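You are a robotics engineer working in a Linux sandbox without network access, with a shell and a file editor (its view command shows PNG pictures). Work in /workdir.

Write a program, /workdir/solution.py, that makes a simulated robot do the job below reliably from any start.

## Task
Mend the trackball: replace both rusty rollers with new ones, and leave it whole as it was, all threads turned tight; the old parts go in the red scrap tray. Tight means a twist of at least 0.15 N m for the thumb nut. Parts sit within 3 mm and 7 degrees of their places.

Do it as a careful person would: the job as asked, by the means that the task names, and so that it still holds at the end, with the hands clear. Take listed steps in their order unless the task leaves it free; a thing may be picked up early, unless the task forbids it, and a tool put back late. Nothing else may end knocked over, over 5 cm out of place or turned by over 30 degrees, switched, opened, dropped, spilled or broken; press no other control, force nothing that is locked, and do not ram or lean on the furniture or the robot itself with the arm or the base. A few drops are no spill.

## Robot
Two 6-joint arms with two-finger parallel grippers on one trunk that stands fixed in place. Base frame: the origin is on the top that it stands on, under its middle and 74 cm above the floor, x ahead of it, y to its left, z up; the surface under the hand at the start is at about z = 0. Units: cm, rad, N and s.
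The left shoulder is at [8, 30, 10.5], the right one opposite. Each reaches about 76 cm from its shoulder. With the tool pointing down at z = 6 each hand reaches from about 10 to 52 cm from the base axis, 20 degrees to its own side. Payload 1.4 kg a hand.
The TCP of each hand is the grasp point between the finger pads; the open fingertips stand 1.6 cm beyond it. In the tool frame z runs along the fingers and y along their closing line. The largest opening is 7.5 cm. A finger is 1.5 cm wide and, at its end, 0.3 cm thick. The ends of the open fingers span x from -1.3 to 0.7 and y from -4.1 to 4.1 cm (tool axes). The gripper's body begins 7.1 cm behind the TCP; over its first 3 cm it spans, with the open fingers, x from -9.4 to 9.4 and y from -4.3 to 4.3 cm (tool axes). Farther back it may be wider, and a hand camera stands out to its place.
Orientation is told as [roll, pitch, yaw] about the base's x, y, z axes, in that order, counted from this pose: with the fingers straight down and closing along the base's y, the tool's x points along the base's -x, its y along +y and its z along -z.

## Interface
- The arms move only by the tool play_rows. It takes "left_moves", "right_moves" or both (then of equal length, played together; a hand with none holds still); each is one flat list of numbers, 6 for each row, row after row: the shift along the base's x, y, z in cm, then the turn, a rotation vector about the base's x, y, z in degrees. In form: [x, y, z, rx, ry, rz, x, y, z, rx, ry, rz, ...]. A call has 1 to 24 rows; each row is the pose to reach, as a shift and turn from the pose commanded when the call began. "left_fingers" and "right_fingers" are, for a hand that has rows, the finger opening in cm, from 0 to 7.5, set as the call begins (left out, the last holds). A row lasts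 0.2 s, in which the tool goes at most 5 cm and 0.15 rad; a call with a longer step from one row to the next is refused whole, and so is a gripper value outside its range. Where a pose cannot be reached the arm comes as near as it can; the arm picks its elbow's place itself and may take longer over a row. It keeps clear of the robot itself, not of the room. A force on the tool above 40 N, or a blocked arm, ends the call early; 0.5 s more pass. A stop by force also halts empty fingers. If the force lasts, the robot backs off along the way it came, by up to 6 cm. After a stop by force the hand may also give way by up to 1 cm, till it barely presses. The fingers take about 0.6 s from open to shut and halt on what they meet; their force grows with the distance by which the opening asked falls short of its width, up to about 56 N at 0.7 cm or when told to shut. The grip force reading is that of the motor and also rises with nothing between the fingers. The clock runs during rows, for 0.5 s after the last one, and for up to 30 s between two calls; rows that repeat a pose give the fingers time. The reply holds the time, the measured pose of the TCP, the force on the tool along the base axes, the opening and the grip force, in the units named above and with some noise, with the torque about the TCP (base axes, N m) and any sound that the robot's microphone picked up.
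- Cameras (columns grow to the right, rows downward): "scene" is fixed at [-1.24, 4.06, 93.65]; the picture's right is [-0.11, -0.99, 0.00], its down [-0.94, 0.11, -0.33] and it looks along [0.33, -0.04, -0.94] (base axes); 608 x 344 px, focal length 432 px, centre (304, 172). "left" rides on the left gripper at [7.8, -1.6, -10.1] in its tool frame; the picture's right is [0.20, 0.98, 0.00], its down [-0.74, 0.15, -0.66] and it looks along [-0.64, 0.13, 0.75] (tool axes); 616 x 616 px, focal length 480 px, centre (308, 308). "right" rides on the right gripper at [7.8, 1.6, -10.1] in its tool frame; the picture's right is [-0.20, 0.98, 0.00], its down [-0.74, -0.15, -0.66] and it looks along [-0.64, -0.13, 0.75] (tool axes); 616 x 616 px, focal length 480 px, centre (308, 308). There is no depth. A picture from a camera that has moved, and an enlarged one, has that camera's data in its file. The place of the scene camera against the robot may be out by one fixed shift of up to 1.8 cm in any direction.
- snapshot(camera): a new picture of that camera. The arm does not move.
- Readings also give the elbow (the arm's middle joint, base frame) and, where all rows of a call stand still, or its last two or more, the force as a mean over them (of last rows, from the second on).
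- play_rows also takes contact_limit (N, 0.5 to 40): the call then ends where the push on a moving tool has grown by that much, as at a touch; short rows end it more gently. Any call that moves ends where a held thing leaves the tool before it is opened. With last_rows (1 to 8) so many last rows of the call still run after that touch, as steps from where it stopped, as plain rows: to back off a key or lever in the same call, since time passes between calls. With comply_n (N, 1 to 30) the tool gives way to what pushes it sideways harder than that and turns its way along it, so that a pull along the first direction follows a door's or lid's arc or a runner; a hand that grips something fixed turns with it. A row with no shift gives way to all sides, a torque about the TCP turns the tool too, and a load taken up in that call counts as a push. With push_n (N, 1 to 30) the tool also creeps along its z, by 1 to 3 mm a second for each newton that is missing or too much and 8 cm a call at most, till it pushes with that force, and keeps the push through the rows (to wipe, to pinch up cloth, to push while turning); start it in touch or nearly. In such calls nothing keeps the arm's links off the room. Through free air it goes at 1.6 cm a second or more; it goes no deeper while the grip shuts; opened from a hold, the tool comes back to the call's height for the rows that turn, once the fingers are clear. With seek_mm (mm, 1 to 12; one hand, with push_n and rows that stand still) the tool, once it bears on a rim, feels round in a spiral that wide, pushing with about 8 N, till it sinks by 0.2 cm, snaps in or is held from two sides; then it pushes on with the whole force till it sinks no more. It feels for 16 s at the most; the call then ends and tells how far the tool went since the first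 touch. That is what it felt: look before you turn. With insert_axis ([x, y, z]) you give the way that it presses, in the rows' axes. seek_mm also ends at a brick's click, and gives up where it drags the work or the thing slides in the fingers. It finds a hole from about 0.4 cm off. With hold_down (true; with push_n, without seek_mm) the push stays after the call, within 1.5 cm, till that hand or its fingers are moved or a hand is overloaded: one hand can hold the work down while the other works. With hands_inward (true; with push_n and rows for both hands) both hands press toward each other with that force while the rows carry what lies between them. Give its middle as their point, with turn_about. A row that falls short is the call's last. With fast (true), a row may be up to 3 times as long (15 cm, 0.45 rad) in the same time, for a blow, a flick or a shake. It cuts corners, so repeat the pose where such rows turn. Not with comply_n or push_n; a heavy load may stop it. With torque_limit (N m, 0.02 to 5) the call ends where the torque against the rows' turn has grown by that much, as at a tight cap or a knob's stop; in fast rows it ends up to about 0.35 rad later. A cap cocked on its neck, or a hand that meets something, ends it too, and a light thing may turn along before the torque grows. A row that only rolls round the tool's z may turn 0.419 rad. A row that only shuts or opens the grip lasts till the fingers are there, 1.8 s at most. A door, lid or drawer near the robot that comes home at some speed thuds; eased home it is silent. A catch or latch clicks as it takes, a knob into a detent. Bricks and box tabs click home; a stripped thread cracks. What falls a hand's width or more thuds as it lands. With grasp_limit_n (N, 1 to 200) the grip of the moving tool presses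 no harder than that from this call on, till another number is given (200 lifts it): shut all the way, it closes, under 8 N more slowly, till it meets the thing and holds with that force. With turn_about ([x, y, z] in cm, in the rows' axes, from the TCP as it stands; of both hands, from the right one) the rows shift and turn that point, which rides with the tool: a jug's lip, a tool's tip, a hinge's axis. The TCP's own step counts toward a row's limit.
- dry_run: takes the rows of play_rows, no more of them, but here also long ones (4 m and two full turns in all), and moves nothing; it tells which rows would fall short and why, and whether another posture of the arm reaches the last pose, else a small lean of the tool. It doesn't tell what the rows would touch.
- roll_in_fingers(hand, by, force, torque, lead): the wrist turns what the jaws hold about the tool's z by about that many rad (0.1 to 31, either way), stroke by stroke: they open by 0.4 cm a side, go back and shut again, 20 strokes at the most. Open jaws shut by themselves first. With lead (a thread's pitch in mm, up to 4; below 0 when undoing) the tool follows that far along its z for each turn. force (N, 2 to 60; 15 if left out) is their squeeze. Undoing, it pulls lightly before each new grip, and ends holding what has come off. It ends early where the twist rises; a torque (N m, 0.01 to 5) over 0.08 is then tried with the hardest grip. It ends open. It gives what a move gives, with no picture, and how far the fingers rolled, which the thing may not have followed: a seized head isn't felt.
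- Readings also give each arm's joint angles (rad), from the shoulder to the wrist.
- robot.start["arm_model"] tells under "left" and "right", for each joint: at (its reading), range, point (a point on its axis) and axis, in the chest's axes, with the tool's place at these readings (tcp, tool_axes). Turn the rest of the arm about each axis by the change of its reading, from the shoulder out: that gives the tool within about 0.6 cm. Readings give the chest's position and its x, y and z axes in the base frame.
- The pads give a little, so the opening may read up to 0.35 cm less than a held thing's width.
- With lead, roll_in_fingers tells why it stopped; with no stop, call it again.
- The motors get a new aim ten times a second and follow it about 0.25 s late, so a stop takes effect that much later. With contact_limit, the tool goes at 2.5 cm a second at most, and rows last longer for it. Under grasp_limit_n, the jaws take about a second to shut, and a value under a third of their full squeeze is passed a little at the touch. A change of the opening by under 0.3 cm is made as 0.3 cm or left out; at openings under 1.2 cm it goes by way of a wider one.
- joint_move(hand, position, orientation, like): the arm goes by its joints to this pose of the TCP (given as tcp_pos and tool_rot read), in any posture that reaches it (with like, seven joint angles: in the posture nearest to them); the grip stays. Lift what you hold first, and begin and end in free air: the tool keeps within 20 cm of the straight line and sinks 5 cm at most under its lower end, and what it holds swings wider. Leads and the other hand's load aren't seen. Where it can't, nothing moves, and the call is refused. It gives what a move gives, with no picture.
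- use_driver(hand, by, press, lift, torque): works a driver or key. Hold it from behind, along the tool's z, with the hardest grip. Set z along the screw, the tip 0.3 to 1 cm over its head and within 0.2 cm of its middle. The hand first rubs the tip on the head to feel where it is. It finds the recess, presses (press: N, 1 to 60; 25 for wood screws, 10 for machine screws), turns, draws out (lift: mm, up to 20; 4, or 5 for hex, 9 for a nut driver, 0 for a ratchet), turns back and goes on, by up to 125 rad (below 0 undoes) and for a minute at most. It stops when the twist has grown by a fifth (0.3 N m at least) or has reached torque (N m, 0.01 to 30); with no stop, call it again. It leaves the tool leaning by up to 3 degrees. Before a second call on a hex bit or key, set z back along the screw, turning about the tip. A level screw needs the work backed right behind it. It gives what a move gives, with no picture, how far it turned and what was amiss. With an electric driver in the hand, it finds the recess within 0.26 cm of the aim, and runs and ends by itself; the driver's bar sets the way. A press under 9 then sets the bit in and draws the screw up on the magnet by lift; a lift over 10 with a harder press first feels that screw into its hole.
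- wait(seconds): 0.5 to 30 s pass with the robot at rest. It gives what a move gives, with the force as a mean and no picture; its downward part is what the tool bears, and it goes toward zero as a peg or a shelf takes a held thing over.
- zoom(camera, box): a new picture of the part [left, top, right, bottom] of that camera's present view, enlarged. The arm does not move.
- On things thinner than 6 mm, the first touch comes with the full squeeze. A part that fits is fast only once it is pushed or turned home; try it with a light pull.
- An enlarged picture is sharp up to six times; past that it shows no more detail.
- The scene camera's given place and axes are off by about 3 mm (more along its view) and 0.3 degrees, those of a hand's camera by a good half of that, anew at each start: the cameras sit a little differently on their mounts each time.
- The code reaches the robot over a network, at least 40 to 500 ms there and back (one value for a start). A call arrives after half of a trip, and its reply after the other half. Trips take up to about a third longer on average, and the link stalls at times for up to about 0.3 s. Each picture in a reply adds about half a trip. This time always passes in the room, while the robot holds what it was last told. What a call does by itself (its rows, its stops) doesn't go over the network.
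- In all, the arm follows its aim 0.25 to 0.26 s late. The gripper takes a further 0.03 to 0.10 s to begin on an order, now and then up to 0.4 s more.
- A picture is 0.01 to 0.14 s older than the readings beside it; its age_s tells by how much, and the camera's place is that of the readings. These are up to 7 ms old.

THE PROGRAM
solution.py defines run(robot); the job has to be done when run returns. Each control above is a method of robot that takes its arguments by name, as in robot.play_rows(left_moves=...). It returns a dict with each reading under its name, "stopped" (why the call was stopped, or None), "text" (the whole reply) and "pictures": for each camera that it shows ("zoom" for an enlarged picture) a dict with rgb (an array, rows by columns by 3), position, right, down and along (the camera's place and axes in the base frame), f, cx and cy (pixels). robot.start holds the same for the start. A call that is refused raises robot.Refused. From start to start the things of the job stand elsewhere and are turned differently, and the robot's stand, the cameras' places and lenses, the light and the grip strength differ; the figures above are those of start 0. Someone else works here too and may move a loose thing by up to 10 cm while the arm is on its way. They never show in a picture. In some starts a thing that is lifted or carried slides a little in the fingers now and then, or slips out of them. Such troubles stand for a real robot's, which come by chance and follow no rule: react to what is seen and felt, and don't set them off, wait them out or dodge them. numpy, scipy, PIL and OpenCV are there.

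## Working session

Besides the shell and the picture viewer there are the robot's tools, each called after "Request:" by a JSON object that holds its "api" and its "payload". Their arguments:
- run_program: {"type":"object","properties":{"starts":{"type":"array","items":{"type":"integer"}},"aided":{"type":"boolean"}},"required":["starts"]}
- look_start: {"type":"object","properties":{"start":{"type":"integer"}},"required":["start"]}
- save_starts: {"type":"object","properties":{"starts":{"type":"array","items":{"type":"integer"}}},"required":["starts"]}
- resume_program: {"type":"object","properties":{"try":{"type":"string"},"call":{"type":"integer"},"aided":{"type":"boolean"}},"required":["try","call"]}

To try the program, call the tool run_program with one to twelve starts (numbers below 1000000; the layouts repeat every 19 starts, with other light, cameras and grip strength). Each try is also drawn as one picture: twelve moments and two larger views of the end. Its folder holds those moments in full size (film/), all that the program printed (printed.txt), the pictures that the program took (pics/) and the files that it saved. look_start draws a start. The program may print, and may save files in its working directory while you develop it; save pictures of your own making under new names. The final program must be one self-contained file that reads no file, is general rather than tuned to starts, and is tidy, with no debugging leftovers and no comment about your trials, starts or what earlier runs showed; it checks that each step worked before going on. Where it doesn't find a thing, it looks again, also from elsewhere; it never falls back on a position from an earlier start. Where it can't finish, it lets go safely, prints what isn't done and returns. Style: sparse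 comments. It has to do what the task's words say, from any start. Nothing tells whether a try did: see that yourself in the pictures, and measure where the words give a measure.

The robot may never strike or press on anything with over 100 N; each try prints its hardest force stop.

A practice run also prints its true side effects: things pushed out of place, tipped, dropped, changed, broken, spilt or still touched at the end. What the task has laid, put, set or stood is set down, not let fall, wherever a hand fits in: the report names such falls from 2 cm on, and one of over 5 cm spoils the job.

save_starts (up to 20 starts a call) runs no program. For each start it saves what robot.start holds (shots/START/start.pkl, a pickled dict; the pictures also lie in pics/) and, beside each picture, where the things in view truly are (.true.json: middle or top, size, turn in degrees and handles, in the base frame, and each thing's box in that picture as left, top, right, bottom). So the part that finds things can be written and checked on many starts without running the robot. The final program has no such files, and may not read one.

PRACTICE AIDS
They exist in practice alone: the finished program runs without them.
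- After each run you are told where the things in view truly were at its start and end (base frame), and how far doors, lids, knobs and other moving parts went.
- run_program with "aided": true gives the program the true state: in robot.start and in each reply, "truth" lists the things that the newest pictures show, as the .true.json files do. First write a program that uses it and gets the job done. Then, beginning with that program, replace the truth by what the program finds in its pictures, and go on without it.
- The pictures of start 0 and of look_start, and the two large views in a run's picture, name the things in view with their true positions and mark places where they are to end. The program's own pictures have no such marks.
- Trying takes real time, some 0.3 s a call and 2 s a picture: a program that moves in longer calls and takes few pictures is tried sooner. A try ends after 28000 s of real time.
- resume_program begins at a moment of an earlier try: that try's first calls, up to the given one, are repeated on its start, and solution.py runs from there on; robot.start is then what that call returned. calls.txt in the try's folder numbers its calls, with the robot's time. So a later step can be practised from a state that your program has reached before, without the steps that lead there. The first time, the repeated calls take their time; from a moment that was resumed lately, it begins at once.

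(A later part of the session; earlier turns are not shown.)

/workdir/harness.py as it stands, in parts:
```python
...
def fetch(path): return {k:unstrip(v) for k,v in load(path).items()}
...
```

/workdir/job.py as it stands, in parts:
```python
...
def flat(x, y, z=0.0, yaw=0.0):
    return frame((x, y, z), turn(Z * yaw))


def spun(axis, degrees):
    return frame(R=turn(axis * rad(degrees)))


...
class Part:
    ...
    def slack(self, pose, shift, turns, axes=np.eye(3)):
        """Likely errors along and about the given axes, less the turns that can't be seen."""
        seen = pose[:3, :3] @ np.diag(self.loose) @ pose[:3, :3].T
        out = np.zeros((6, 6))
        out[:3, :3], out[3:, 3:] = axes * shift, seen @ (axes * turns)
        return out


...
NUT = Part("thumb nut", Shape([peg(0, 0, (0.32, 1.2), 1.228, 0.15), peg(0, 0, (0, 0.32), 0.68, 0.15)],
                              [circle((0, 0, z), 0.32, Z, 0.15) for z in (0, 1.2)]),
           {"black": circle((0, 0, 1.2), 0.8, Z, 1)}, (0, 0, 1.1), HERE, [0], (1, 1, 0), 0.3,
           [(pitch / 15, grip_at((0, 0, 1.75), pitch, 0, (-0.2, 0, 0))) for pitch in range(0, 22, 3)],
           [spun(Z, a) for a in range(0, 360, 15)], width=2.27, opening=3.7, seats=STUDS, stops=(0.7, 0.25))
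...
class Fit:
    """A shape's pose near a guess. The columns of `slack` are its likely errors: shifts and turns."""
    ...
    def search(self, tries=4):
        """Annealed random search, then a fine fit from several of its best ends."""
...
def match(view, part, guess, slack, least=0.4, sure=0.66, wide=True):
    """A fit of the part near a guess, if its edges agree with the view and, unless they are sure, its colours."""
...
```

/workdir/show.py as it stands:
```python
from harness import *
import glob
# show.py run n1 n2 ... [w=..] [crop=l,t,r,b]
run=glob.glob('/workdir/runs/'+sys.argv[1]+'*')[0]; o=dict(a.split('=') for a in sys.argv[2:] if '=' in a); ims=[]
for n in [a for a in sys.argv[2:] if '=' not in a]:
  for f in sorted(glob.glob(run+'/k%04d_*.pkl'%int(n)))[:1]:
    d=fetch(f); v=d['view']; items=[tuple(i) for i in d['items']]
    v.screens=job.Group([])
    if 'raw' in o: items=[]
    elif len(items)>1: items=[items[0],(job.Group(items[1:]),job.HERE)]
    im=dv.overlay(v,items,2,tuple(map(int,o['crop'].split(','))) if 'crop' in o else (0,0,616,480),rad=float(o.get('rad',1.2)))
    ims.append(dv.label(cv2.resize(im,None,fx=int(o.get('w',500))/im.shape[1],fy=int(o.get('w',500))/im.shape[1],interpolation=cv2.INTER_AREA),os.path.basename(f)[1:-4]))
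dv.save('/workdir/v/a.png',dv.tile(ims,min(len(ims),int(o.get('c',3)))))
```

```bash
cd /workdir; echo == 55; awk '/STEP 12/{f=1} f' runs/041_start55/trace.txt | cut -c1-150 | grep -v "RECOVER\|settle" | head -60; grep -n "locate new roller" runs/041_start55/trace.txt | head -3 | cut -c1-140
```

```text
== 55
#350 STEP 12 fitting the new rollers
#351   travel right (4.65 -9.22 8.04 y0 l4) 4.8s
#352   spot new roller None 3.5s
#352   locate new roller None None (5.11 -9.24 2.40 y0)  case 0.65/262[0.13 0.02 0.07 0.1 -0.2 -0.1] ar -
#352 MISHAP Mishap: a new roller is not where it was
#353    grip (4.01,) (4.90 -9.16 8.04 y-0 l4) F[4.0, 2.8, 1.6] T[-0.01, 0.0, -0.02] w4.01 g0
#355   travel right (-11.57 -40.86 15.37 y-3 l3) 4.1s
#356   travel left (-11.95 -5.82 7.84 y-138 l4) 5.0s
#357   locate new roller 0.72/1.00 [0.02 0.01 0.03 0.0 0.0 -0.3] (-12.10 -5.95 2.39 y-138)  case 0.81/55[0.05 0.14 -0.06 0.2 0.0 0.1] ar 0.67/193[0.00
#360   locate new roller 0.73/1.00 [-0.00 -0.00 0.02 -0.1 0.1 0.1] (-12.11 -5.95 2.40 y-138)  case 0.75/43[-0.12 -0.02 0.02 -0.0 0.1 -0.1] ar 0.70/190
#364   locate new roller 0.77/1.00 [0.01 0.01 0.03 0.1 -0.1 -0.0] (-12.11 -5.95 2.42 y-138)  case 0.74/51[-0.02 0.04 -0.04 0.1 0.0 0.0] ar 0.68/159[-0
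#368    grip (0, 30) (-11.88 -5.72 3.30 y-138 l4) F[-2.4, 3.3, 0.3] T[0.01, -0.06, 0.05] w1.30 g26
#371   load new roller 0.77/0.59 [0.05 0.00 0.01 0.0 -0.4 0.2] (-12.13 -5.89 4.85 y-138) w1.30 case 0.79/54[0.07 0.09 -0.06 0.2 -0.0 0.1] ar 0.68/185[
#373   travel left (-0.35 3.24 7.15 y0 l10) 10.2s
#374   load new roller 0.78/0.59 [0.01 -0.00 -0.01 0.0 0.0 0.1] (-0.15 3.22 6.40 y-0) w1.30 case 0.65/606[-0.15 -0.04 0.09 -0.0 0.0 -0.3] ar 0.77/71[0
#378   load new roller 0.78/0.59 [-0.00 0.00 0.00 -0.0 -0.0 -0.0] (-0.06 3.40 4.61 y0) w1.30 case 0.61/483[-0.02 0.02 0.03 0.0 0.0 0.0] ar 0.71/59[0.0
#380   load new roller 0.78/0.59 [0.00 0.00 -0.00 -0.0 0.0 -0.0] (-0.03 3.39 4.19 y0) w1.30 case 0.62/455[-0.02 0.00 0.05 -0.0 -0.0 -0.0] ar 0.73/51[0
#384   load new roller 0.78/0.59 [-0.00 -0.00 -0.00 0.0 0.1 0.0] (-0.02 3.34 3.76 y-0) w1.30 case 0.61/437[-0.01 0.02 -0.03 0.1 0.0 0.0] ar 0.74/49[0.
#386    grip (2.8,) (-0.39 3.27 4.48 y0 l10) F[-0.6, 0.3, 0.5] T[-0.02, -0.02, -0.02] w2.81 g0
#388   locate new roller 0.77/1.00 [-0.01 -0.03 0.01 0.0 0.1 -0.1] (0.00 3.35 3.60 y0) seated case 0.77/241[-0.00 0.01 0.00 -0.0 -0.0 -0.0]
#388 CHECKPOINT 13 t=573
#388 STEP 13 fitting the new rollers
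#389   travel left (3.00 -7.16 13.10 y-42 l12) 4.0s
#390    grip (7.5,) (3.00 -7.14 13.15 y-42 l12) F[-2.6, 2.6, -1.7] T[0.0, -0.05, 0.0] w7.44 g0
#391   peer (array([ 5.11, -9.24]), 0) case 0.78/292[-0.01 0.06 0.00 0.1 0.0 -0.1] ar 0.65/164[0.00 -0.01 -0.04 0.1 -0.1 -0.0]
#391   spot new roller ('0.75/0.95', '(-0.80 -16.52 2.36 y-55)') 3.0s
#392   travel left (-11.24 32.78 15.33 y3 l2) 7.7s
#393   travel right (-3.26 -18.22 9.90 y35 l4) 3.2s
#394    grip (7.5,) (-3.19 -18.32 9.92 y35 l4) F[0.6, 1.6, 0.2] T[-0.03, -0.02, -0.01] w7.49 g0
#395   locate new roller 0.70/0.96 [-0.03 0.02 0.03 -0.2 -0.1 -0.3] (-0.83 -16.49 2.38 y-55)  case 0.78/54[0.07 0.07 0.11 0.2 -0.2 0.0] ar 0.68/218[-0
#396   travel right (-3.18 -18.23 10.15 y35 l4) 2.9s
#397   locate new roller 0.69/0.97 [-0.02 0.01 0.03 -0.2 -0.2 0.2] (-0.84 -16.47 2.39 y-55)  case 0.68/57[0.02 -0.01 0.01 -0.0 -0.0 -0.1] ar 0.68/217[
#397 MISHAP Mishap: no hand can get at a new roller
#399   travel right (-3.34 -18.29 9.92 y35 l4) 1.9s
#400   locate new roller 0.69/0.96 [0.02 -0.02 0.01 -0.2 -0.1 -0.4] (-0.81 -16.48 2.39 y-55)  case 0.78/56[0.06 -0.02 0.04 0.0 -0.1 -0.1] ar 0.67/215[
#400 MISHAP Mishap: no hand can get at a new roller
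#402   travel right (-3.25 -18.27 10.00 y35 l4) 2.0s
#403   locate new roller 0.70/0.96 [0.00 -0.01 0.01 -0.4 -0.2 -0.4] (-0.81 -16.49 2.38 y-55)  case 0.79/56[0.07 0.01 0.08 0.1 -0.2 -0.0] ar 0.68/216[-
#403 MISHAP Mishap: no hand can get at a new roller
#405   travel right (-3.29 -18.21 10.07 y35 l4) 1.9s
#406   locate new roller 0.69/0.96 [0.01 0.00 -0.01 -0.1 -0.1 -0.1] (-0.80 -16.49 2.38 y-55)  case 0.80/56[0.03 0.01 0.04 0.1 -0.1 0.0] ar 0.67/216[-0
#406 MISHAP Mishap: no hand can get at a new roller
#408   travel right (-3.27 -18.15 10.13 y35 l4) 2.1s
#409   locate new roller 0.69/0.96 [0.00 -0.01 0.01 -0.5 -0.3 -0.3] (-0.80 -16.49 2.38 y-55)  case 0.77/59[0.07 -0.04 0.04 0.0 -0.1 -0.0] ar 0.69/218[
#409 MISHAP Mishap: no hand can get at a new roller
#411   travel right (-3.27 -18.17 10.06 y35 l4) 1.9s
#412   locate new roller 0.70/0.97 [-0.00 -0.00 0.01 -0.4 -0.2 -0.1] (-0.80 -16.49 2.39 y-55)  case 0.75/64[0.05 0.00 0.05 0.1 -0.1 0.0] ar 0.69/216[-
#412 MISHAP Mishap: no hand can get at a new roller
#414   travel right (-3.27 -18.25 9.93 y35 l4) 1.8s
#415   locate new roller 0.68/0.96 [0.01 0.00 -0.00 -0.3 -0.2 -0.1] (-0.79 -16.49 2.38 y-55)  case 0.77/62[0.02 0.06 0.08 0.1 -0.1 0.0] ar 0.69/216[-0
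#415 MISHAP Mishap: no hand can get at a new roller
#417   travel right (-3.33 -18.21 9.95 y35 l4) 1.9s
#418   locate new roller 0.69/0.95 [0.01 -0.00 -0.02 -0.4 -0.2 -0.7] (-0.79 -16.49 2.37 y-55)  case 0.78/63[0.00 0.02 0.03 0.0 -0.1 0.1] ar 0.69/216[0
#418 MISHAP Mishap: no hand can get at a new roller
#418 GAVE UP
#419   travel right (-11.80 -40.84 15.14 y-3 l3) 3.8s
34:#28   locate new roller 0.71/1.00 [-0.00 -0.01 0.16 0.0 0.3 0.1] (5.11 -9.24 2.40 y0)  case 0.63/256[0.16 -0.08 0.16 0.1 -0.3 0.1] ar 0.5
39:#31   locate new roller 0.74/0.98 [-0.20 0.25 -0.08 1.5 -1.7 0.2] (-12.12 -5.95 2.37 y-138)  case 0.80/94[-0.18 0.38 0.03 0.1 -0.1 -0.2] 
249:#352   locate new roller None None (5.11 -9.24 2.40 y0)  case 0.65/262[0.13 0.02 0.07 0.1 -0.2 -0.1] ar -
```

```bash
cd /workdir && echo == 53; awk '/STEP 17/{f=1} f' runs/041_start53/trace.txt | cut -c1-130 | grep -v "settle" | awk 'NR<34'; echo ...; grep -n "MISHAP" runs/041_start53/trace.txt; awk '/^#869 MISHAP/{f=1} f' runs/041_start53/trace.txt | cut -c1-130 | grep -v "settle" | head -42; tail -5 runs/041_start53/trace.txt | cut -c1-150
```

```text
== 53
#584 STEP 17 turning the nuts on tight
#586   travel left (1.94 -9.07 7.51 y-74 l0) 9.8s
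#587   locate thumb nut 0.67/0.75 [0.16 0.22 -0.05 -0.3 0.0 0.0] (2.19 -8.90 1.39 y0)  case 0.65/139[0.12 0.23 -0.13 0.3 0.1 0.3] 
#589   locate thumb nut 0.69/0.56 [0.00 0.03 -0.03 -0.6 -0.4 -0.0] (2.18 -8.85 1.39 y0)  case 0.61/144[-0.10 -0.05 -0.04 0.0 0.1 -
#591   locate thumb nut 0.74/0.35 [0.00 0.02 -0.01 -0.5 -0.4 -0.0] (2.18 -8.81 1.40 y0)  case 0.58/138[-0.03 0.02 -0.01 0.0 0.1 -0
#594    grip (0, 30) (2.06 -8.59 3.13 y-74 l0) F[-0.6, 0.9, -0.4] T[0.02, -0.07, 0.02] w2.31 g28
#597   load thumb nut 0.67/0.58 [-0.15 -0.05 0.21 -0.5 1.2 -0.0] (2.24 -9.09 3.61 y-75) w2.31 case 0.62/148[0.02 0.06 -0.05 0.1 0.
#599   travel left (4.84 -5.50 11.42 y67 l2) 9.7s
#600   load thumb nut 0.74/0.58 [-0.01 0.00 0.02 0.0 0.3 -0.0] (4.92 -5.16 9.59 y66) w2.31 case 0.62/437[-0.08 -0.04 0.09 -0.1 0.0
#611   load thumb nut 0.73/0.58 [-0.00 0.00 0.00 0.0 0.0 -0.0] (4.87 -5.01 7.49 y66) w2.31 case 0.60/350[-0.06 -0.06 0.12 -0.1 -0.
#619   load thumb nut 0.72/0.58 [-0.00 -0.00 0.00 -0.0 -0.1 0.0] (4.97 -4.98 7.15 y66) w2.28 case 0.59/335[0.10 0.05 0.08 -0.0 -0.
#625    wind -3.79 [0.06 -0.12 -0.23 -0.0 0.1 0.9] F[5.7, -5.3, 3.7] T[-0.01, 0.1, 0.07] w2.28 g28
#627    stud [-0.52 -0.03  2.06] (5.44 -4.89 8.74 y-151 l2) F[-3.8, 3.6, -3.8] T[-0.04, 0.0, 0.03] w2.28 g28
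#629    stud [-0.48  0.08  2.42] (5.40 -4.85 9.10 y-151 l2) F[-2.4, 2.8, -3.3] T[-0.04, -0.02, 0.0] w2.28 g28
#632    stud [-0.45 -0.09  3.27] (5.45 -4.95 9.90 y-151 l2) F[-1.3, 1.5, -2.5] T[-0.05, -0.07, -0.03] w2.28 g28
#635   load thumb nut 0.72/0.57 [-0.00 0.00 0.00 0.0 0.2 -0.0] (4.89 -5.15 10.35 y-151) w2.28 case 0.71/293[0.00 0.17 -0.11 0.3 0.
#637   travel left (4.90 -5.60 11.41 y66 l2) 9.9s
#638   load thumb nut 0.74/0.57 [-0.00 -0.00 0.01 0.0 0.1 -0.0] (4.95 -5.28 9.53 y66) w2.28 case 0.62/437[-0.08 -0.06 0.05 -0.1 0.
#644   load thumb nut 0.74/0.57 [0.00 0.00 -0.00 0.0 0.0 -0.0] (5.05 -5.09 7.71 y65) w2.28 case 0.59/350[-0.01 -0.05 0.13 -0.2 -0.
#652   load thumb nut 0.73/0.57 [0.00 -0.00 -0.00 0.0 0.0 -0.0] (5.09 -4.98 7.16 y66) w2.28 case 0.59/330[0.04 0.06 0.06 0.0 -0.1 
#660    wind -3.79 [0.04 -0.02 -0.27 0.1 0.5 1.0] F[-0.2, -1.2, -0.3] T[-0.06, -0.01, 0.06] w2.28 g27
#662    stud [-0.48 -0.07  2.04] (5.37 -5.06 8.72 y-151 l2) F[0.4, 2.5, -2.8] T[-0.07, 0.01, 0.05] w2.28 g27
#664    stud [-0.46 -0.07  2.4 ] (5.37 -5.07 9.10 y-151 l2) F[-0.1, 0.6, -3.4] T[-0.06, -0.02, 0.01] w2.28 g27
#666    stud [-0.43 -0.1   2.87] (5.40 -5.10 9.56 y-151 l2) F[-0.6, 1.6, -3.6] T[-0.05, 0.0, 0.03] w2.28 g26
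#669   load thumb nut 0.70/0.57 [-0.00 -0.00 -0.00 0.0 0.1 -0.0] (4.77 -5.40 10.20 y-151) w2.28 case 0.69/284[0.03 0.15 -0.11 0.3 
#671   travel left (4.73 -5.58 11.49 y66 l2) 10.1s
#672   load thumb nut 0.75/0.57 [-0.00 0.00 0.00 0.0 0.0 -0.0] (4.81 -5.23 9.60 y66) w2.28 case 0.61/436[-0.07 -0.06 0.07 -0.1 0.0
#678   load thumb nut 0.74/0.57 [0.00 -0.00 0.00 0.0 -0.0 -0.0] (4.85 -4.98 7.69 y65) w2.28 case 0.60/355[-0.02 -0.03 0.12 -0.1 -0
#682   load thumb nut 0.75/0.57 [0.00 0.00 -0.00 0.1 0.0 -0.0] (4.87 -4.94 7.17 y66) w2.28 case 0.59/341[-0.01 -0.04 0.04 -0.1 -0.
#687    wind -3.79 [0.16 -0.06 -0.18 0.0 0.2 0.7] F[4.7, -6.0, 2.7] T[-0.04, 0.08, 0.06] w2.28 g27
#689    stud [-0.51 -0.03  1.87] (5.33 -5.00 8.57 y-151 l2) F[-0.8, 2.4, -3.9] T[-0.08, -0.03, -0.02] w2.28 g26
#691    stud [-0.38  0.05  2.28] (5.24 -4.99 8.97 y-152 l2) F[-0.4, 0.5, -2.4] T[-0.05, -0.02, -0.01] w2.28 g27
#693    stud [-0.3   0.09  2.62] (5.19 -4.98 9.33 y-152 l2) F[-0.4, 0.7, -2.1] T[-0.04, -0.05, -0.03] w2.28 g26
...
89:#109 MISHAP Mishap: the arm was stopped on its way
414:#735 MISHAP Mishap: a nut does not catch its thread
465:#869 MISHAP Mishap: a nut does not catch its thread
594:#1151 MISHAP Mishap: a nut does not run down its thread
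721:#1427 MISHAP Mishap: a nut does not run down its thread
848:#1700 MISHAP Mishap: a nut does not run down its thread
975:#1968 MISHAP Mishap: a nut does not run down its thread
1102:#2237 MISHAP Mishap: a nut does not run down its thread
1229:#2503 MISHAP Mishap: a nut does not run down its thread
#869 MISHAP Mishap: a nut does not catch its thread
#869 RECOVER {'keep': True}
#870   load thumb nut 0.71/0.55 [0.00 -0.00 -0.00 0.0 0.0 -0.0] (4.87 -5.39 9.81 y-152) w2.22 case 0.69/280[0.00 0.01 -0.00 0.0 0.
#873   travel left (4.89 -5.65 11.45 y66 l2) 9.4s
#874   load thumb nut 0.72/0.55 [-0.00 0.00 0.00 0.0 -0.0 -0.0] (4.95 -5.20 9.43 y65) w2.22 case 0.64/468[-0.08 0.00 -0.07 0.1 0.2
#882   load thumb nut 0.72/0.55 [0.00 -0.00 -0.00 -0.0 0.0 0.0] (4.94 -5.16 7.61 y66) w2.22 case 0.61/355[-0.00 -0.08 0.21 -0.3 -0
#891   load thumb nut 0.75/0.55 [0.00 -0.00 -0.00 -0.0 0.0 0.0] (4.87 -4.99 7.20 y66) w2.22 case 0.58/367[0.00 -0.00 0.01 -0.0 0.0
#902    wind -3.79 [0.18 0.03 -0.15 0.3 0.3 1.1] F[0.6, -1.9, 0.4] T[-0.04, -0.01, 0.05] w2.22 g28
#904    stud [-0.49 -0.04  1.74] (5.35 -4.96 8.42 y-151 l3) F[-0.8, 2.0, -2.9] T[-0.05, 0.0, 0.04] w2.22 g29
#906    stud [-0.44  0.1   2.05] (5.28 -4.91 8.72 y-151 l3) F[-0.5, 1.4, -1.8] T[-0.04, -0.05, 0.05] w2.22 g28
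#909    stud [-0.22  0.18  2.41] (5.23 -4.83 9.35 y-151 l3) F[0.7, 0.8, -2.1] T[-0.05, -0.04, 0.04] w2.22 g27
#912   load thumb nut 0.72/0.55 [-0.00 -0.00 -0.00 0.0 0.1 -0.0] (4.86 -5.07 9.60 y-152) w2.22 case 0.69/282[0.00 0.11 -0.13 0.3 0
#914   travel left (4.86 -5.50 11.43 y66 l3) 9.9s
#915   load thumb nut 0.74/0.55 [-0.00 -0.00 0.00 0.0 0.1 -0.0] (4.95 -5.06 9.44 y65) w2.22 case 0.64/467[-0.08 -0.02 -0.06 0.1 0.
#917   load thumb nut 0.70/0.55 [0.00 -0.00 0.00 -0.0 -0.0 0.0] (5.03 -5.17 7.83 y66) w2.22 case 0.60/359[-0.02 -0.11 0.17 -0.3 -0
#924   load thumb nut 0.73/0.55 [0.00 0.00 -0.00 0.0 -0.0 -0.0] (5.08 -4.92 7.39 y66) w2.22 case 0.59/347[0.05 0.05 0.09 -0.0 -0.1
#934    wind -3.79 [0.19 -0.09 0.27 -0.2 0.0 0.9] F[-0.9, -1.2, 2.3] T[-0.05, 0.02, 0.07] w2.22 g28
#936    stud [-0.45 -0.02  1.98] (5.39 -4.93 8.62 y-151 l3) F[1.3, -0.9, -1.2] T[-0.01, -0.02, 0.02] w2.22 g27
#939    stud [-0.24  0.13  2.04] (5.29 -4.83 8.96 y-151 l3) F[-0.3, 0.6, -2.0] T[-0.03, -0.03, 0.04] w2.22 g27
#941    grip (3.7,) (5.53 -4.73 8.96 y-151 l3) F[-3.5, 3.9, -3.2] T[-0.06, -0.04, -0.02] w3.72 g0
#942   travel left (5.00 -4.81 11.72 y-43 l1) 6.9s
#943   gauge 0.500 -> -0.036 case 0.78/102[-0.12 -0.02 -0.03 0.0 0.2 -0.0] ar -
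#950    wind -3.78 [0.10 -0.05 0.02 -0.0 0.3 1.2] F[1.7, -1.9, -0.2] T[0.05, 0.04, 0.05] w2.19 g11
#954    wind -3.78 [0.05 -0.08 -0.01 -0.0 0.7 1.0] F[4.8, -5.3, 2.7] T[-0.03, 0.05, 0.06] w2.22 g16
#958    wind -3.79 [0.11 -0.03 0.11 -0.2 0.4 1.1] F[5.2, -5.4, 2.6] T[-0.04, 0.07, 0.07] w2.28 g17
#963    wind -3.78 [0.11 -0.08 0.10 -0.3 0.4 1.0] F[4.3, -6.6, 4.5] T[-0.02, 0.08, 0.06] w2.34 g21
#967    wind -3.78 [0.08 -0.02 -0.09 -0.1 0.8 1.2] F[5.6, -6.3, 2.6] T[0.04, 0.04, 0.07] w2.34 g23
#971    wind -3.78 [0.11 -0.08 0.07 -0.4 0.4 1.0] F[5.4, -5.8, 2.4] T[0.02, 0.07, 0.05] w2.28 g22
#975    wind -3.79 [0.01 -0.14 -0.06 -0.1 0.7 1.0] F[0.8, -0.1, 0.7] T[-0.09, 0.03, 0.08] w2.22 g14
#979    grip (0,) (4.96 -5.30 8.50 y66 l0) F[1.0, -0.1, 1.0] T[0.01, -0.03, -0.06] w2.16 g60
#981    wind -3.49 [0.02 -0.11 0.17 0.0 0.2 0.8] F[3.6, -3.6, 3.3] T[-0.08, 0.04, 0.07] w2.16 g61
#984    twist_home False [0.06, 0.08, 0.07] (5.37 -4.85 8.48 y-147 l0) F[3.4, -4.5, 2.2] T[-0.02, 0.06, 0.07] w2.16 g60
#985    grip (0,) (5.29 -4.83 8.45 y-147 l0) F[-3.1, 3.6, -2.9] T[-0.01, -0.02, -0.03] w2.16 g61
#989    grip (0,) (4.95 -5.43 8.36 y65 l1) F[2.8, -3.3, 1.7] T[0.02, 0.03, -0.02] w2.25 g60
#991    wind -3.49 [0.09 -0.16 0.06 -0.2 0.1 0.7] F[5.2, -5.6, 2.9] T[-0.03, 0.04, 0.08] w2.25 g60
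#994    twist_home False [0.07, 0.04, 0.05] (5.21 -5.01 8.35 y-147 l0) F[2.6, -1.7, 1.0] T[-0.02, 0.03, 0.05] w2.25 g60
#995    grip (0,) (5.19 -4.91 8.30 y-147 l0) F[-1.3, 2.1, -2.1] T[0.02, -0.03, -0.01] w2.25 g60
#999    grip (0,) (5.03 -5.26 8.20 y66 l0) F[-0.9, 1.2, -0.1] T[-0.06, -0.04, -0.05] w2.31 g60
#1001    wind -3.49 [0.00 -0.21 -0.04 -0.3 0.3 0.7] F[5.4, -5.6, 2.1] T[0.02, 0.04, 0.05] w2.31 g59
#1004    twist_home False [0.07, 0.06, 0.09] (5.17 -5.00 8.24 y-148 l0) F[6.0, -5.8, 1.3] T[0.0, 0.1, 0.09] w2.31 g60
#1005    grip (0,) (5.17 -4.90 8.14 y-148 l0) F[-2.4, 1.5, -1.0] T[0.01, -0.01, -0.04] w2.31 g59
#1009    grip (0,) (5.00 -5.26 8.17 y66 l1) F[2.8, -2.3, 1.0] T[0.03, 0.09, 0.0] w2.25 g60
#2502    twist_home False [0.07, 0.07, 0.06] (5.29 -4.97 8.16 y-148 l0) F[3.8, -4.0, 1.7] T[-0.04, -0.04, 0.06] w2.31 g60
#2503    grip (0,) (5.25 -5.02 8.12 y-148 l1) F[1.7, -2.3, 1.3] T[0.04, 0.03, -0.03] w2.31 g60
#2503 MISHAP Mishap: a nut does not run down its thread
#2503 GAVE UP
#2505   travel left (-5.63 31.96 15.02 y0 l1) 9.6s
```

```bash
cd /workdir && grep -h "Mishap" runs/0{29,33,34,35}_start*/printed.txt | sed 's/^#[0-9]* //' | sort | uniq -c; for f in runs/0{29,33,34,35}_start*/trace.txt runs/041*/trace.txt; do python - "$f" <<'E'
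import sys,re
for l in open(sys.argv[1]):
    m=re.match(r'#(\d+) +locate (.*?) ([\d.]+/[\d.]+|None) (\[.*?\]|None) (\(.*?\))',l)
    if m and (m[4]=='None' or sum(float(x)**2 for x in m[4][1:-1].split()[:2])>1.5): print(sys.argv[1][5:-10],m[1],m[2],m[4],m[5])
E
done; ls runs/041_start53 | grep "k05[89]\|k06[01]" | tr '\n' ' '; awk '/DROP/{f=1} f' runs/041_start52/trace.txt | grep "spot\|locate" | head -20 | cut -c1-110
```

```text
      1 Mishap: a cover can't be put down as it is held
      1 Mishap: a cover does not sit right
      1 Mishap: a new roller does not sit right
      1 Mishap: a new roller is not where it was
      3 Mishap: a nut does not catch its thread
      1 Mishap: a nut jams above the cover
      2 Mishap: a place is out of the arm's reach
      1 Mishap: no hand can get at a new roller
      1 Mishap: no hand can get at a thumb nut
      4 Mishap: the arm was stopped on its way
     17 Mishap: the hand was stopped on its way down
029_start59 30 new roller None (-0.29 -4.68 2.57 y90)
029_start62 266 scrap tray [-0.16 -1.22 -0.13 -0.7 0.4 -0.3] (8.68 -23.29 1.34 y90)
033_start76 530 thumb nut [3.01 5.74 0.04 -1.0 -0.9 -0.0] (-8.96 9.85 1.40 y0)
033_start76 532 thumb nut [0.60 1.29 0.33 -2.7 2.4 -0.0] (-8.36 11.14 1.73 y-0)
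034_start76 523 thumb nut [3.84 -9.50 0.61 0.7 54.6 0.0] (-8.13 -3.27 2.01 y1)
034_start76 526 thumb nut [-1.60 -0.33 -0.62 -0.9 -53.8 0.1] (-9.72 -3.60 1.39 y-0)
034_start89 25 scrap tray [-2.61 -2.86 -0.70 -3.0 -1.5 88.6] (8.26 -23.10 1.41 y90)
034_start89 497 thumb nut [0.48 6.01 -0.01 1.9 0.9 -0.0] (-11.60 11.95 1.39 y0)
034_start93 26 scrap tray [-2.53 2.61 -0.88 1.2 -4.8 -88.5] (8.16 -23.13 1.35 y90)
035_start96 420 cover [-4.52 1.16 0.06 0.3 0.9 -1.0] (-5.52 22.21 -2.60 y-1)
035_start96 422 cover [-3.09 0.76 0.04 0.1 0.3 0.5] (-8.57 22.96 -2.60 y-1)
035_start97 418 cover [-4.80 4.33 0.05 -0.0 0.3 0.9] (-6.67 20.44 -2.58 y1)
041_start39 115 thumb nut None (4.16 -8.05 1.41 y0)
041_start39 123 thumb nut None (4.16 -8.05 1.41 y0)
041_start39 126 thumb nut None (4.16 -8.05 1.41 y0)
041_start52 156 thumb nut None (4.75 -30.91 1.74 y0)
041_start52 643 thumb nut None (14.33 -25.04 -0.16 y-1)
041_start52 645 thumb nut None (14.33 -25.04 -0.16 y-1)
041_start52 647 thumb nut None (14.33 -25.04 -0.16 y-1)
041_start52 649 thumb nut None (14.33 -25.04 -0.16 y-1)
041_start52 654 thumb nut None (14.52 -24.97 -0.10 y-2)
041_start52 659 thumb nut None (14.56 -25.01 -0.10 y-1)
041_start52 664 thumb nut None (14.56 -24.91 -0.08 y-1)
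041_start52 669 thumb nut None (14.55 -24.95 -0.09 y-1)
041_start52 674 thumb nut None (14.56 -24.94 -0.09 y-1)
041_start52 679 thumb nut None (14.56 -24.94 -0.09 y-1)
041_start52 684 thumb nut None (14.55 -24.92 -0.09 y-1)
041_start54 122 thumb nut None (3.69 -8.06 1.42 y0)
041_start54 127 thumb nut None (3.69 -8.06 1.42 y0)
041_start54 130 thumb nut None (3.69 -8.06 1.42 y0)
041_start55 352 new roller None (5.11 -9.24 2.40 y0)
k0584_gauge.pkl k0587_locate.pkl k0589_locate.pkl k0591_locate.pkl k0597_load.pkl k0600_load.pkl k0611_load.pkl k0619_load.pkl #143   spot thumb nut ('0.51/1.00', '(17.01 -11.20 1.29 y0)') 1.0s
#145   spot thumb nut None 1.1s
#147   spot thumb nut ('0.59/0.45', '(4.75 -30.91 1.74 y0)') 0.8s
#154   spot thumb nut None 0.3s
#154   spot thumb nut None 0.8s
#154   spot thumb nut None 0.6s
#154   spot thumb nut None 0.6s
#154   spot thumb nut None 0.6s
#154   spot thumb nut None 0.8s
#156   spot thumb nut None 0.8s
#156   locate thumb nut None None (4.75 -30.91 1.74 y0)  case - ar -
#159   spot thumb nut ('0.85/0.56', '(15.79 -25.07 0.31 y-1)') 1.0s
#161   locate thumb nut 0.85/0.56 [-1.01 0.06 -0.35 0.7 14.2 -1.0] (14.78 -25.01 -0.05 y-1)  case - ar -
#163   locate thumb nut 0.68/0.26 [-0.45 -0.04 -0.11 0.1 1.9 -0.2] (14.33 -25.04 -0.16 y-1)  case - ar 0.89/44
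#246   locate thumb nut 0.77/1.00 [0.02 0.14 0.05 -0.7 0.7 0.0] (-11.95 6.14 1.41 y-0)  case 0.79/48[0.02 -0.0
#248   locate cover 0.71/0.69 [0.01 -0.03 0.04 -0.3 -0.3 -0.8] (0.00 0.00 0.00 y0) seated case 0.61/281[0.02 -
#254   locate cover 0.74/0.53 [-0.02 -0.06 0.09 -0.4 -0.2 -0.8] (0.00 0.00 0.00 y0) seated case 0.63/214[0.03 
#256   locate cover 0.74/0.45 [-0.01 -0.07 0.08 -0.4 -0.3 -0.8] (0.00 0.00 0.00 y0) seated case 0.66/185[0.03 
#270   locate cover 0.73/0.57 [-0.08 0.13 -0.07 0.3 -0.1 -0.0] (-2.09 16.12 -2.66 y-0)  case - ar 0.73/198[0.1
#272   locate ball 0.91/1.00 [-0.01 0.04 -0.01 0.0 0.0 0.0] (0.00 0.00 4.92 y0) seated case 0.91/70[0.00 -0.01
```

```bash
cd /workdir && python show.py 041_start55 395 w=500 raw=1; cp v/a.png v/b.png;  python show.py 041_start53 587 597 w=500 c=2 raw=1 crop=200,170,500,404; cp v/a.png v/c.png; python show.py 041_start52 651 w=500 raw=1 ; cp v/a.png v/d.png; python show.py 041_start53 $(awk '/STEP 16/{f=1} f' runs/041_start53/trace.txt | grep "locate\|load" | awk 'NR==1||NR==4{print substr($1,2)}') w=500 c=2 raw=1 crop=200,170,500,404; python - <<'E'
import cv2,numpy as np
a,b,c,d=[cv2.imread('/workdir/v/%s.png'%k) for k in 'abcd']
cv2.imwrite('/workdir/v/a.png',np.vstack([np.hstack([b[:389],c[:389]]),np.hstack([d[:389],a[:389]])]))
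E
```

```text
(no output)
```

View /workdir/v/a.png

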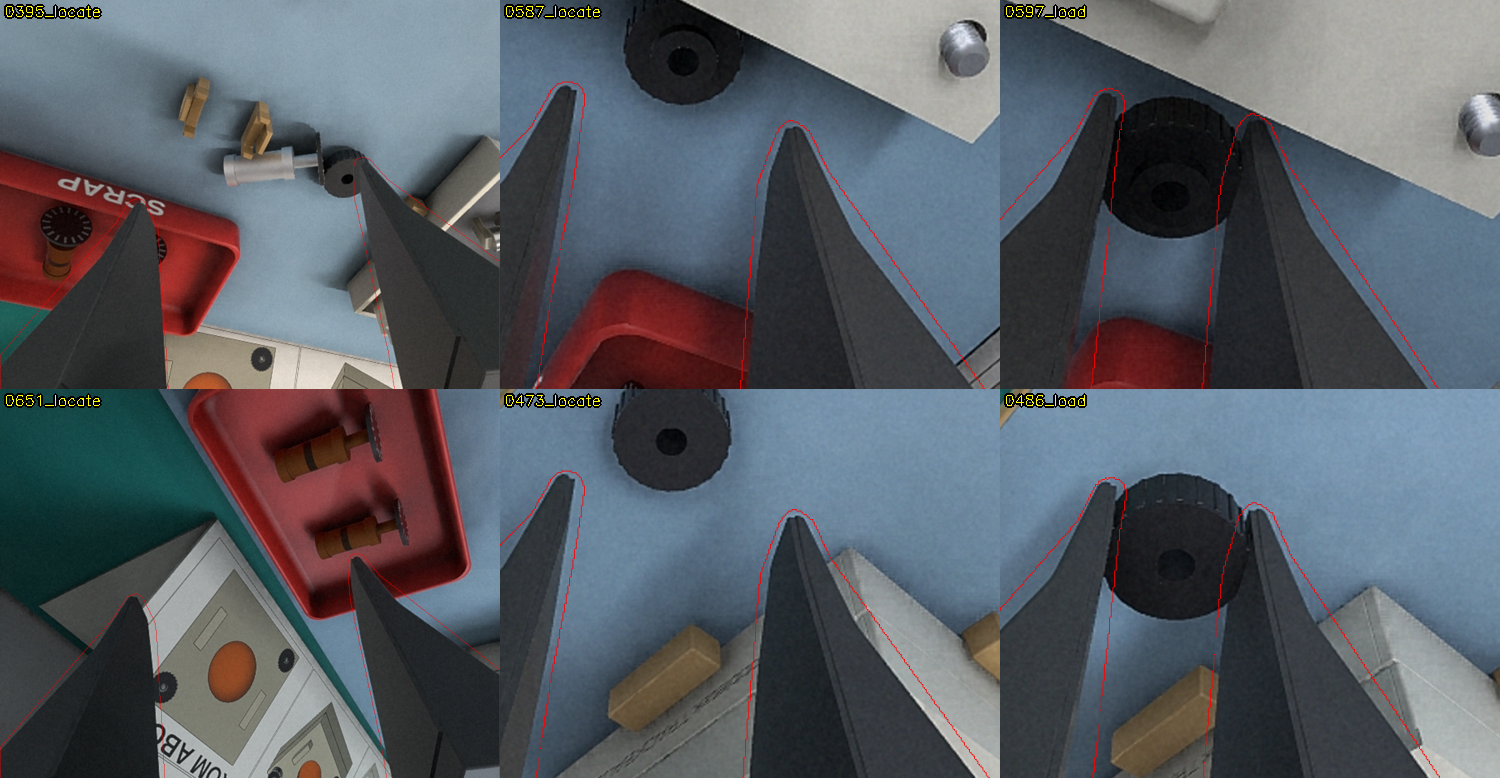

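```bash
cd /workdir && cat > t18.py <<'E'
from harness import *
from job import *
import glob,re
FLIP=flat(0,0,0.76)@spun(Y,180)@flat(0,0,-0.76)
def test(run,lo,hi,tag,most=6):
    out=[]
    for f in sorted(glob.glob('runs/%s/k*_l*.pkl'%run)):
        n=int(os.path.basename(f)[1:5])
        if not lo<=n<=hi: continue
        d=fetch(f); v=d['view']; sh,M=d['items'][0]
        if sh is not NUT.shape or (M[2,3]>6 and 'locate' in f): continue
        fits=[Fit([v],sh,P,NUT.slack(P,(0.2,0.2,0.2),(0.05,0.05,0.05))).search() for P in (M,M@FLIP)]
        out.append('%s%d %.2f/%d %.2f/%d %+.0f'%(f.split('_')[-1][2],n,fits[0].quality,fits[0].count,fits[1].quality,fits[1].count,fits[1].count*(fits[1].quality-0.2)-fits[0].count*(fits[0].quality-0.2)))
        if len(out)>=most: break
    print(tag,run,' | '.join(out))
for r,lo,hi in (('041_start53',110,165),('041_start53',585,612),('040_start45',118,130),('040_start53',118,135)): test(r,lo,hi,'FLIPPED')
for r in sorted(glob.glob('runs/03[45]_start*')): test(r[5:],400,900,'up',4)
E
python t18.py
```

```text
FLIPPED 041_start53 a110 0.31/58 0.29/60 -1 | c118 0.59/103 0.71/150 +37
FLIPPED 041_start53 c587 0.66/77 0.69/124 +26 | c589 0.69/57 0.67/99 +19 | c591 0.75/36 0.71/61 +11 | a597 0.68/59 0.67/106 +22 | a600 0.74/59 0.66/106 +16 | a611 0.73/59 0.67/106 +19
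FLIPPED 040_start45 c124 0.61/103 0.68/151 +31
FLIPPED 040_start53 c130 0.67/103 0.73/150 +31
up 034_start76 c523 0.60/100 0.53/142 +7 | c526 0.75/103 0.46/149 -18 | c532 0.69/102 0.41/149 -19 | c534 0.71/102 0.43/149 -18
up 034_start83 c481 0.76/103 0.46/150 -20 | c483 0.75/102 0.45/149 -19 | c486 0.75/102 0.46/149 -17 | a493 0.78/58 0.38/105 -15
up 034_start86 c476 0.77/102 0.45/149 -20 | c480 0.77/102 0.46/149 -20 | c482 0.76/102 0.44/149 -20 | a489 0.79/56 0.36/103 -17
up 034_start87 c516 0.76/102 0.46/149 -19 | c520 0.78/102 0.47/149 -18 | c522 0.77/102 0.47/149 -18 | a530 0.80/56 0.38/103 -15
up 034_start88 c480 0.77/102 0.45/150 -21 | c482 0.80/102 0.48/149 -20 | c486 0.77/102 0.46/149 -19 | a497 0.80/59 0.38/106 -16
up 034_start89 c497 0.66/102 0.39/148 -19 | c499 0.73/102 0.42/149 -20 | c504 0.71/102 0.42/148 -19 | c506 0.68/102 0.41/149 -18
up 034_start90 c504 0.70/103 0.43/150 -18 | c506 0.71/102 0.43/149 -18 | c510 0.68/102 0.41/149 -18 | a519 0.77/58 0.40/105 -12
up 034_start91 c486 0.77/103 0.46/150 -20 | c489 0.79/102 0.48/149 -19 | c491 0.79/102 0.49/149 -16 | a498 0.82/59 0.40/105 -15
up 034_start92 c482 0.76/102 0.50/149 -12 | c488 0.77/102 0.51/149 -12 | c490 0.75/102 0.49/149 -12 | a503 0.78/61 0.44/107 -9
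up 034_start93 c459 0.73/102 0.42/149 -20 | c461 0.75/102 0.44/149 -20 | c463 0.70/102 0.41/150 -19 | a471 0.75/57 0.38/97 -14
up 034_start94 c480 0.72/102 0.42/149 -20 | c484 0.72/102 0.41/148 -21 | c486 0.70/102 0.41/149 -20 | a498 0.78/57 0.37/104 -15
up 035_start100 c494 0.75/102 0.46/149 -18 | c499 0.77/102 0.48/149 -16 | c506 0.75/102 0.48/149 -14 | a515 0.72/57 0.42/104 -7
up 035_start101 c436 0.70/103 0.40/149 -21 | c441 0.70/102 0.40/149 -21 | c443 0.68/102 0.39/149 -21 | a456 0.78/59 0.37/106 -16
up 035_start102 c468 0.70/102 0.41/149 -20 | c470 0.73/102 0.42/148 -20 | c472 0.70/102 0.41/149 -20 | a482 0.78/55 0.36/102 -15
up 035_start103 c487 0.78/102 0.50/150 -14 | c489 0.78/102 0.52/149 -11 | c491 0.76/102 0.51/149 -12 | a497 0.79/61 0.46/109 -8
up 035_start104 c461 0.73/102 0.44/148 -19 | c464 0.75/102 0.46/149 -18 | c467 0.72/102 0.45/148 -17 | a473 0.80/56 0.39/103 -14
up 035_start105 c488 0.72/103 0.45/150 -16 | c490 0.75/102 0.48/150 -15 | c492 0.72/103 0.45/150 -16 | a497 0.75/59 0.39/106 -12
up 035_start95 c468 0.78/102 0.46/149 -20 | c470 0.79/102 0.47/149 -19 | c476 0.75/102 0.47/149 -17 | a483 0.80/60 0.40/107 -14
up 035_start96 c472 0.67/102 0.39/149 -19 | c476 0.67/102 0.39/149 -19 | c478 0.65/102 0.37/149 -20 | a484 0.75/58 0.37/105 -14
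up 035_start97 c468 0.77/102 0.45/149 -21 | c471 0.78/102 0.46/149 -20 | c473 0.77/102 0.46/149 -19 | a478 0.80/58 0.36/105 -18
up 035_start98 c458 0.75/103 0.45/150 -19 | c461 0.78/102 0.47/149 -18 | c463 0.77/102 0.47/149 -18 | a475 0.79/57 0.39/104 -14
up 035_start99 c474 0.76/102 0.45/149 -20 | c478 0.77/102 0.45/149 -20 | c481 0.76/102 0.45/149 -20 | a487 0.81/56 0.39/103 -15
```

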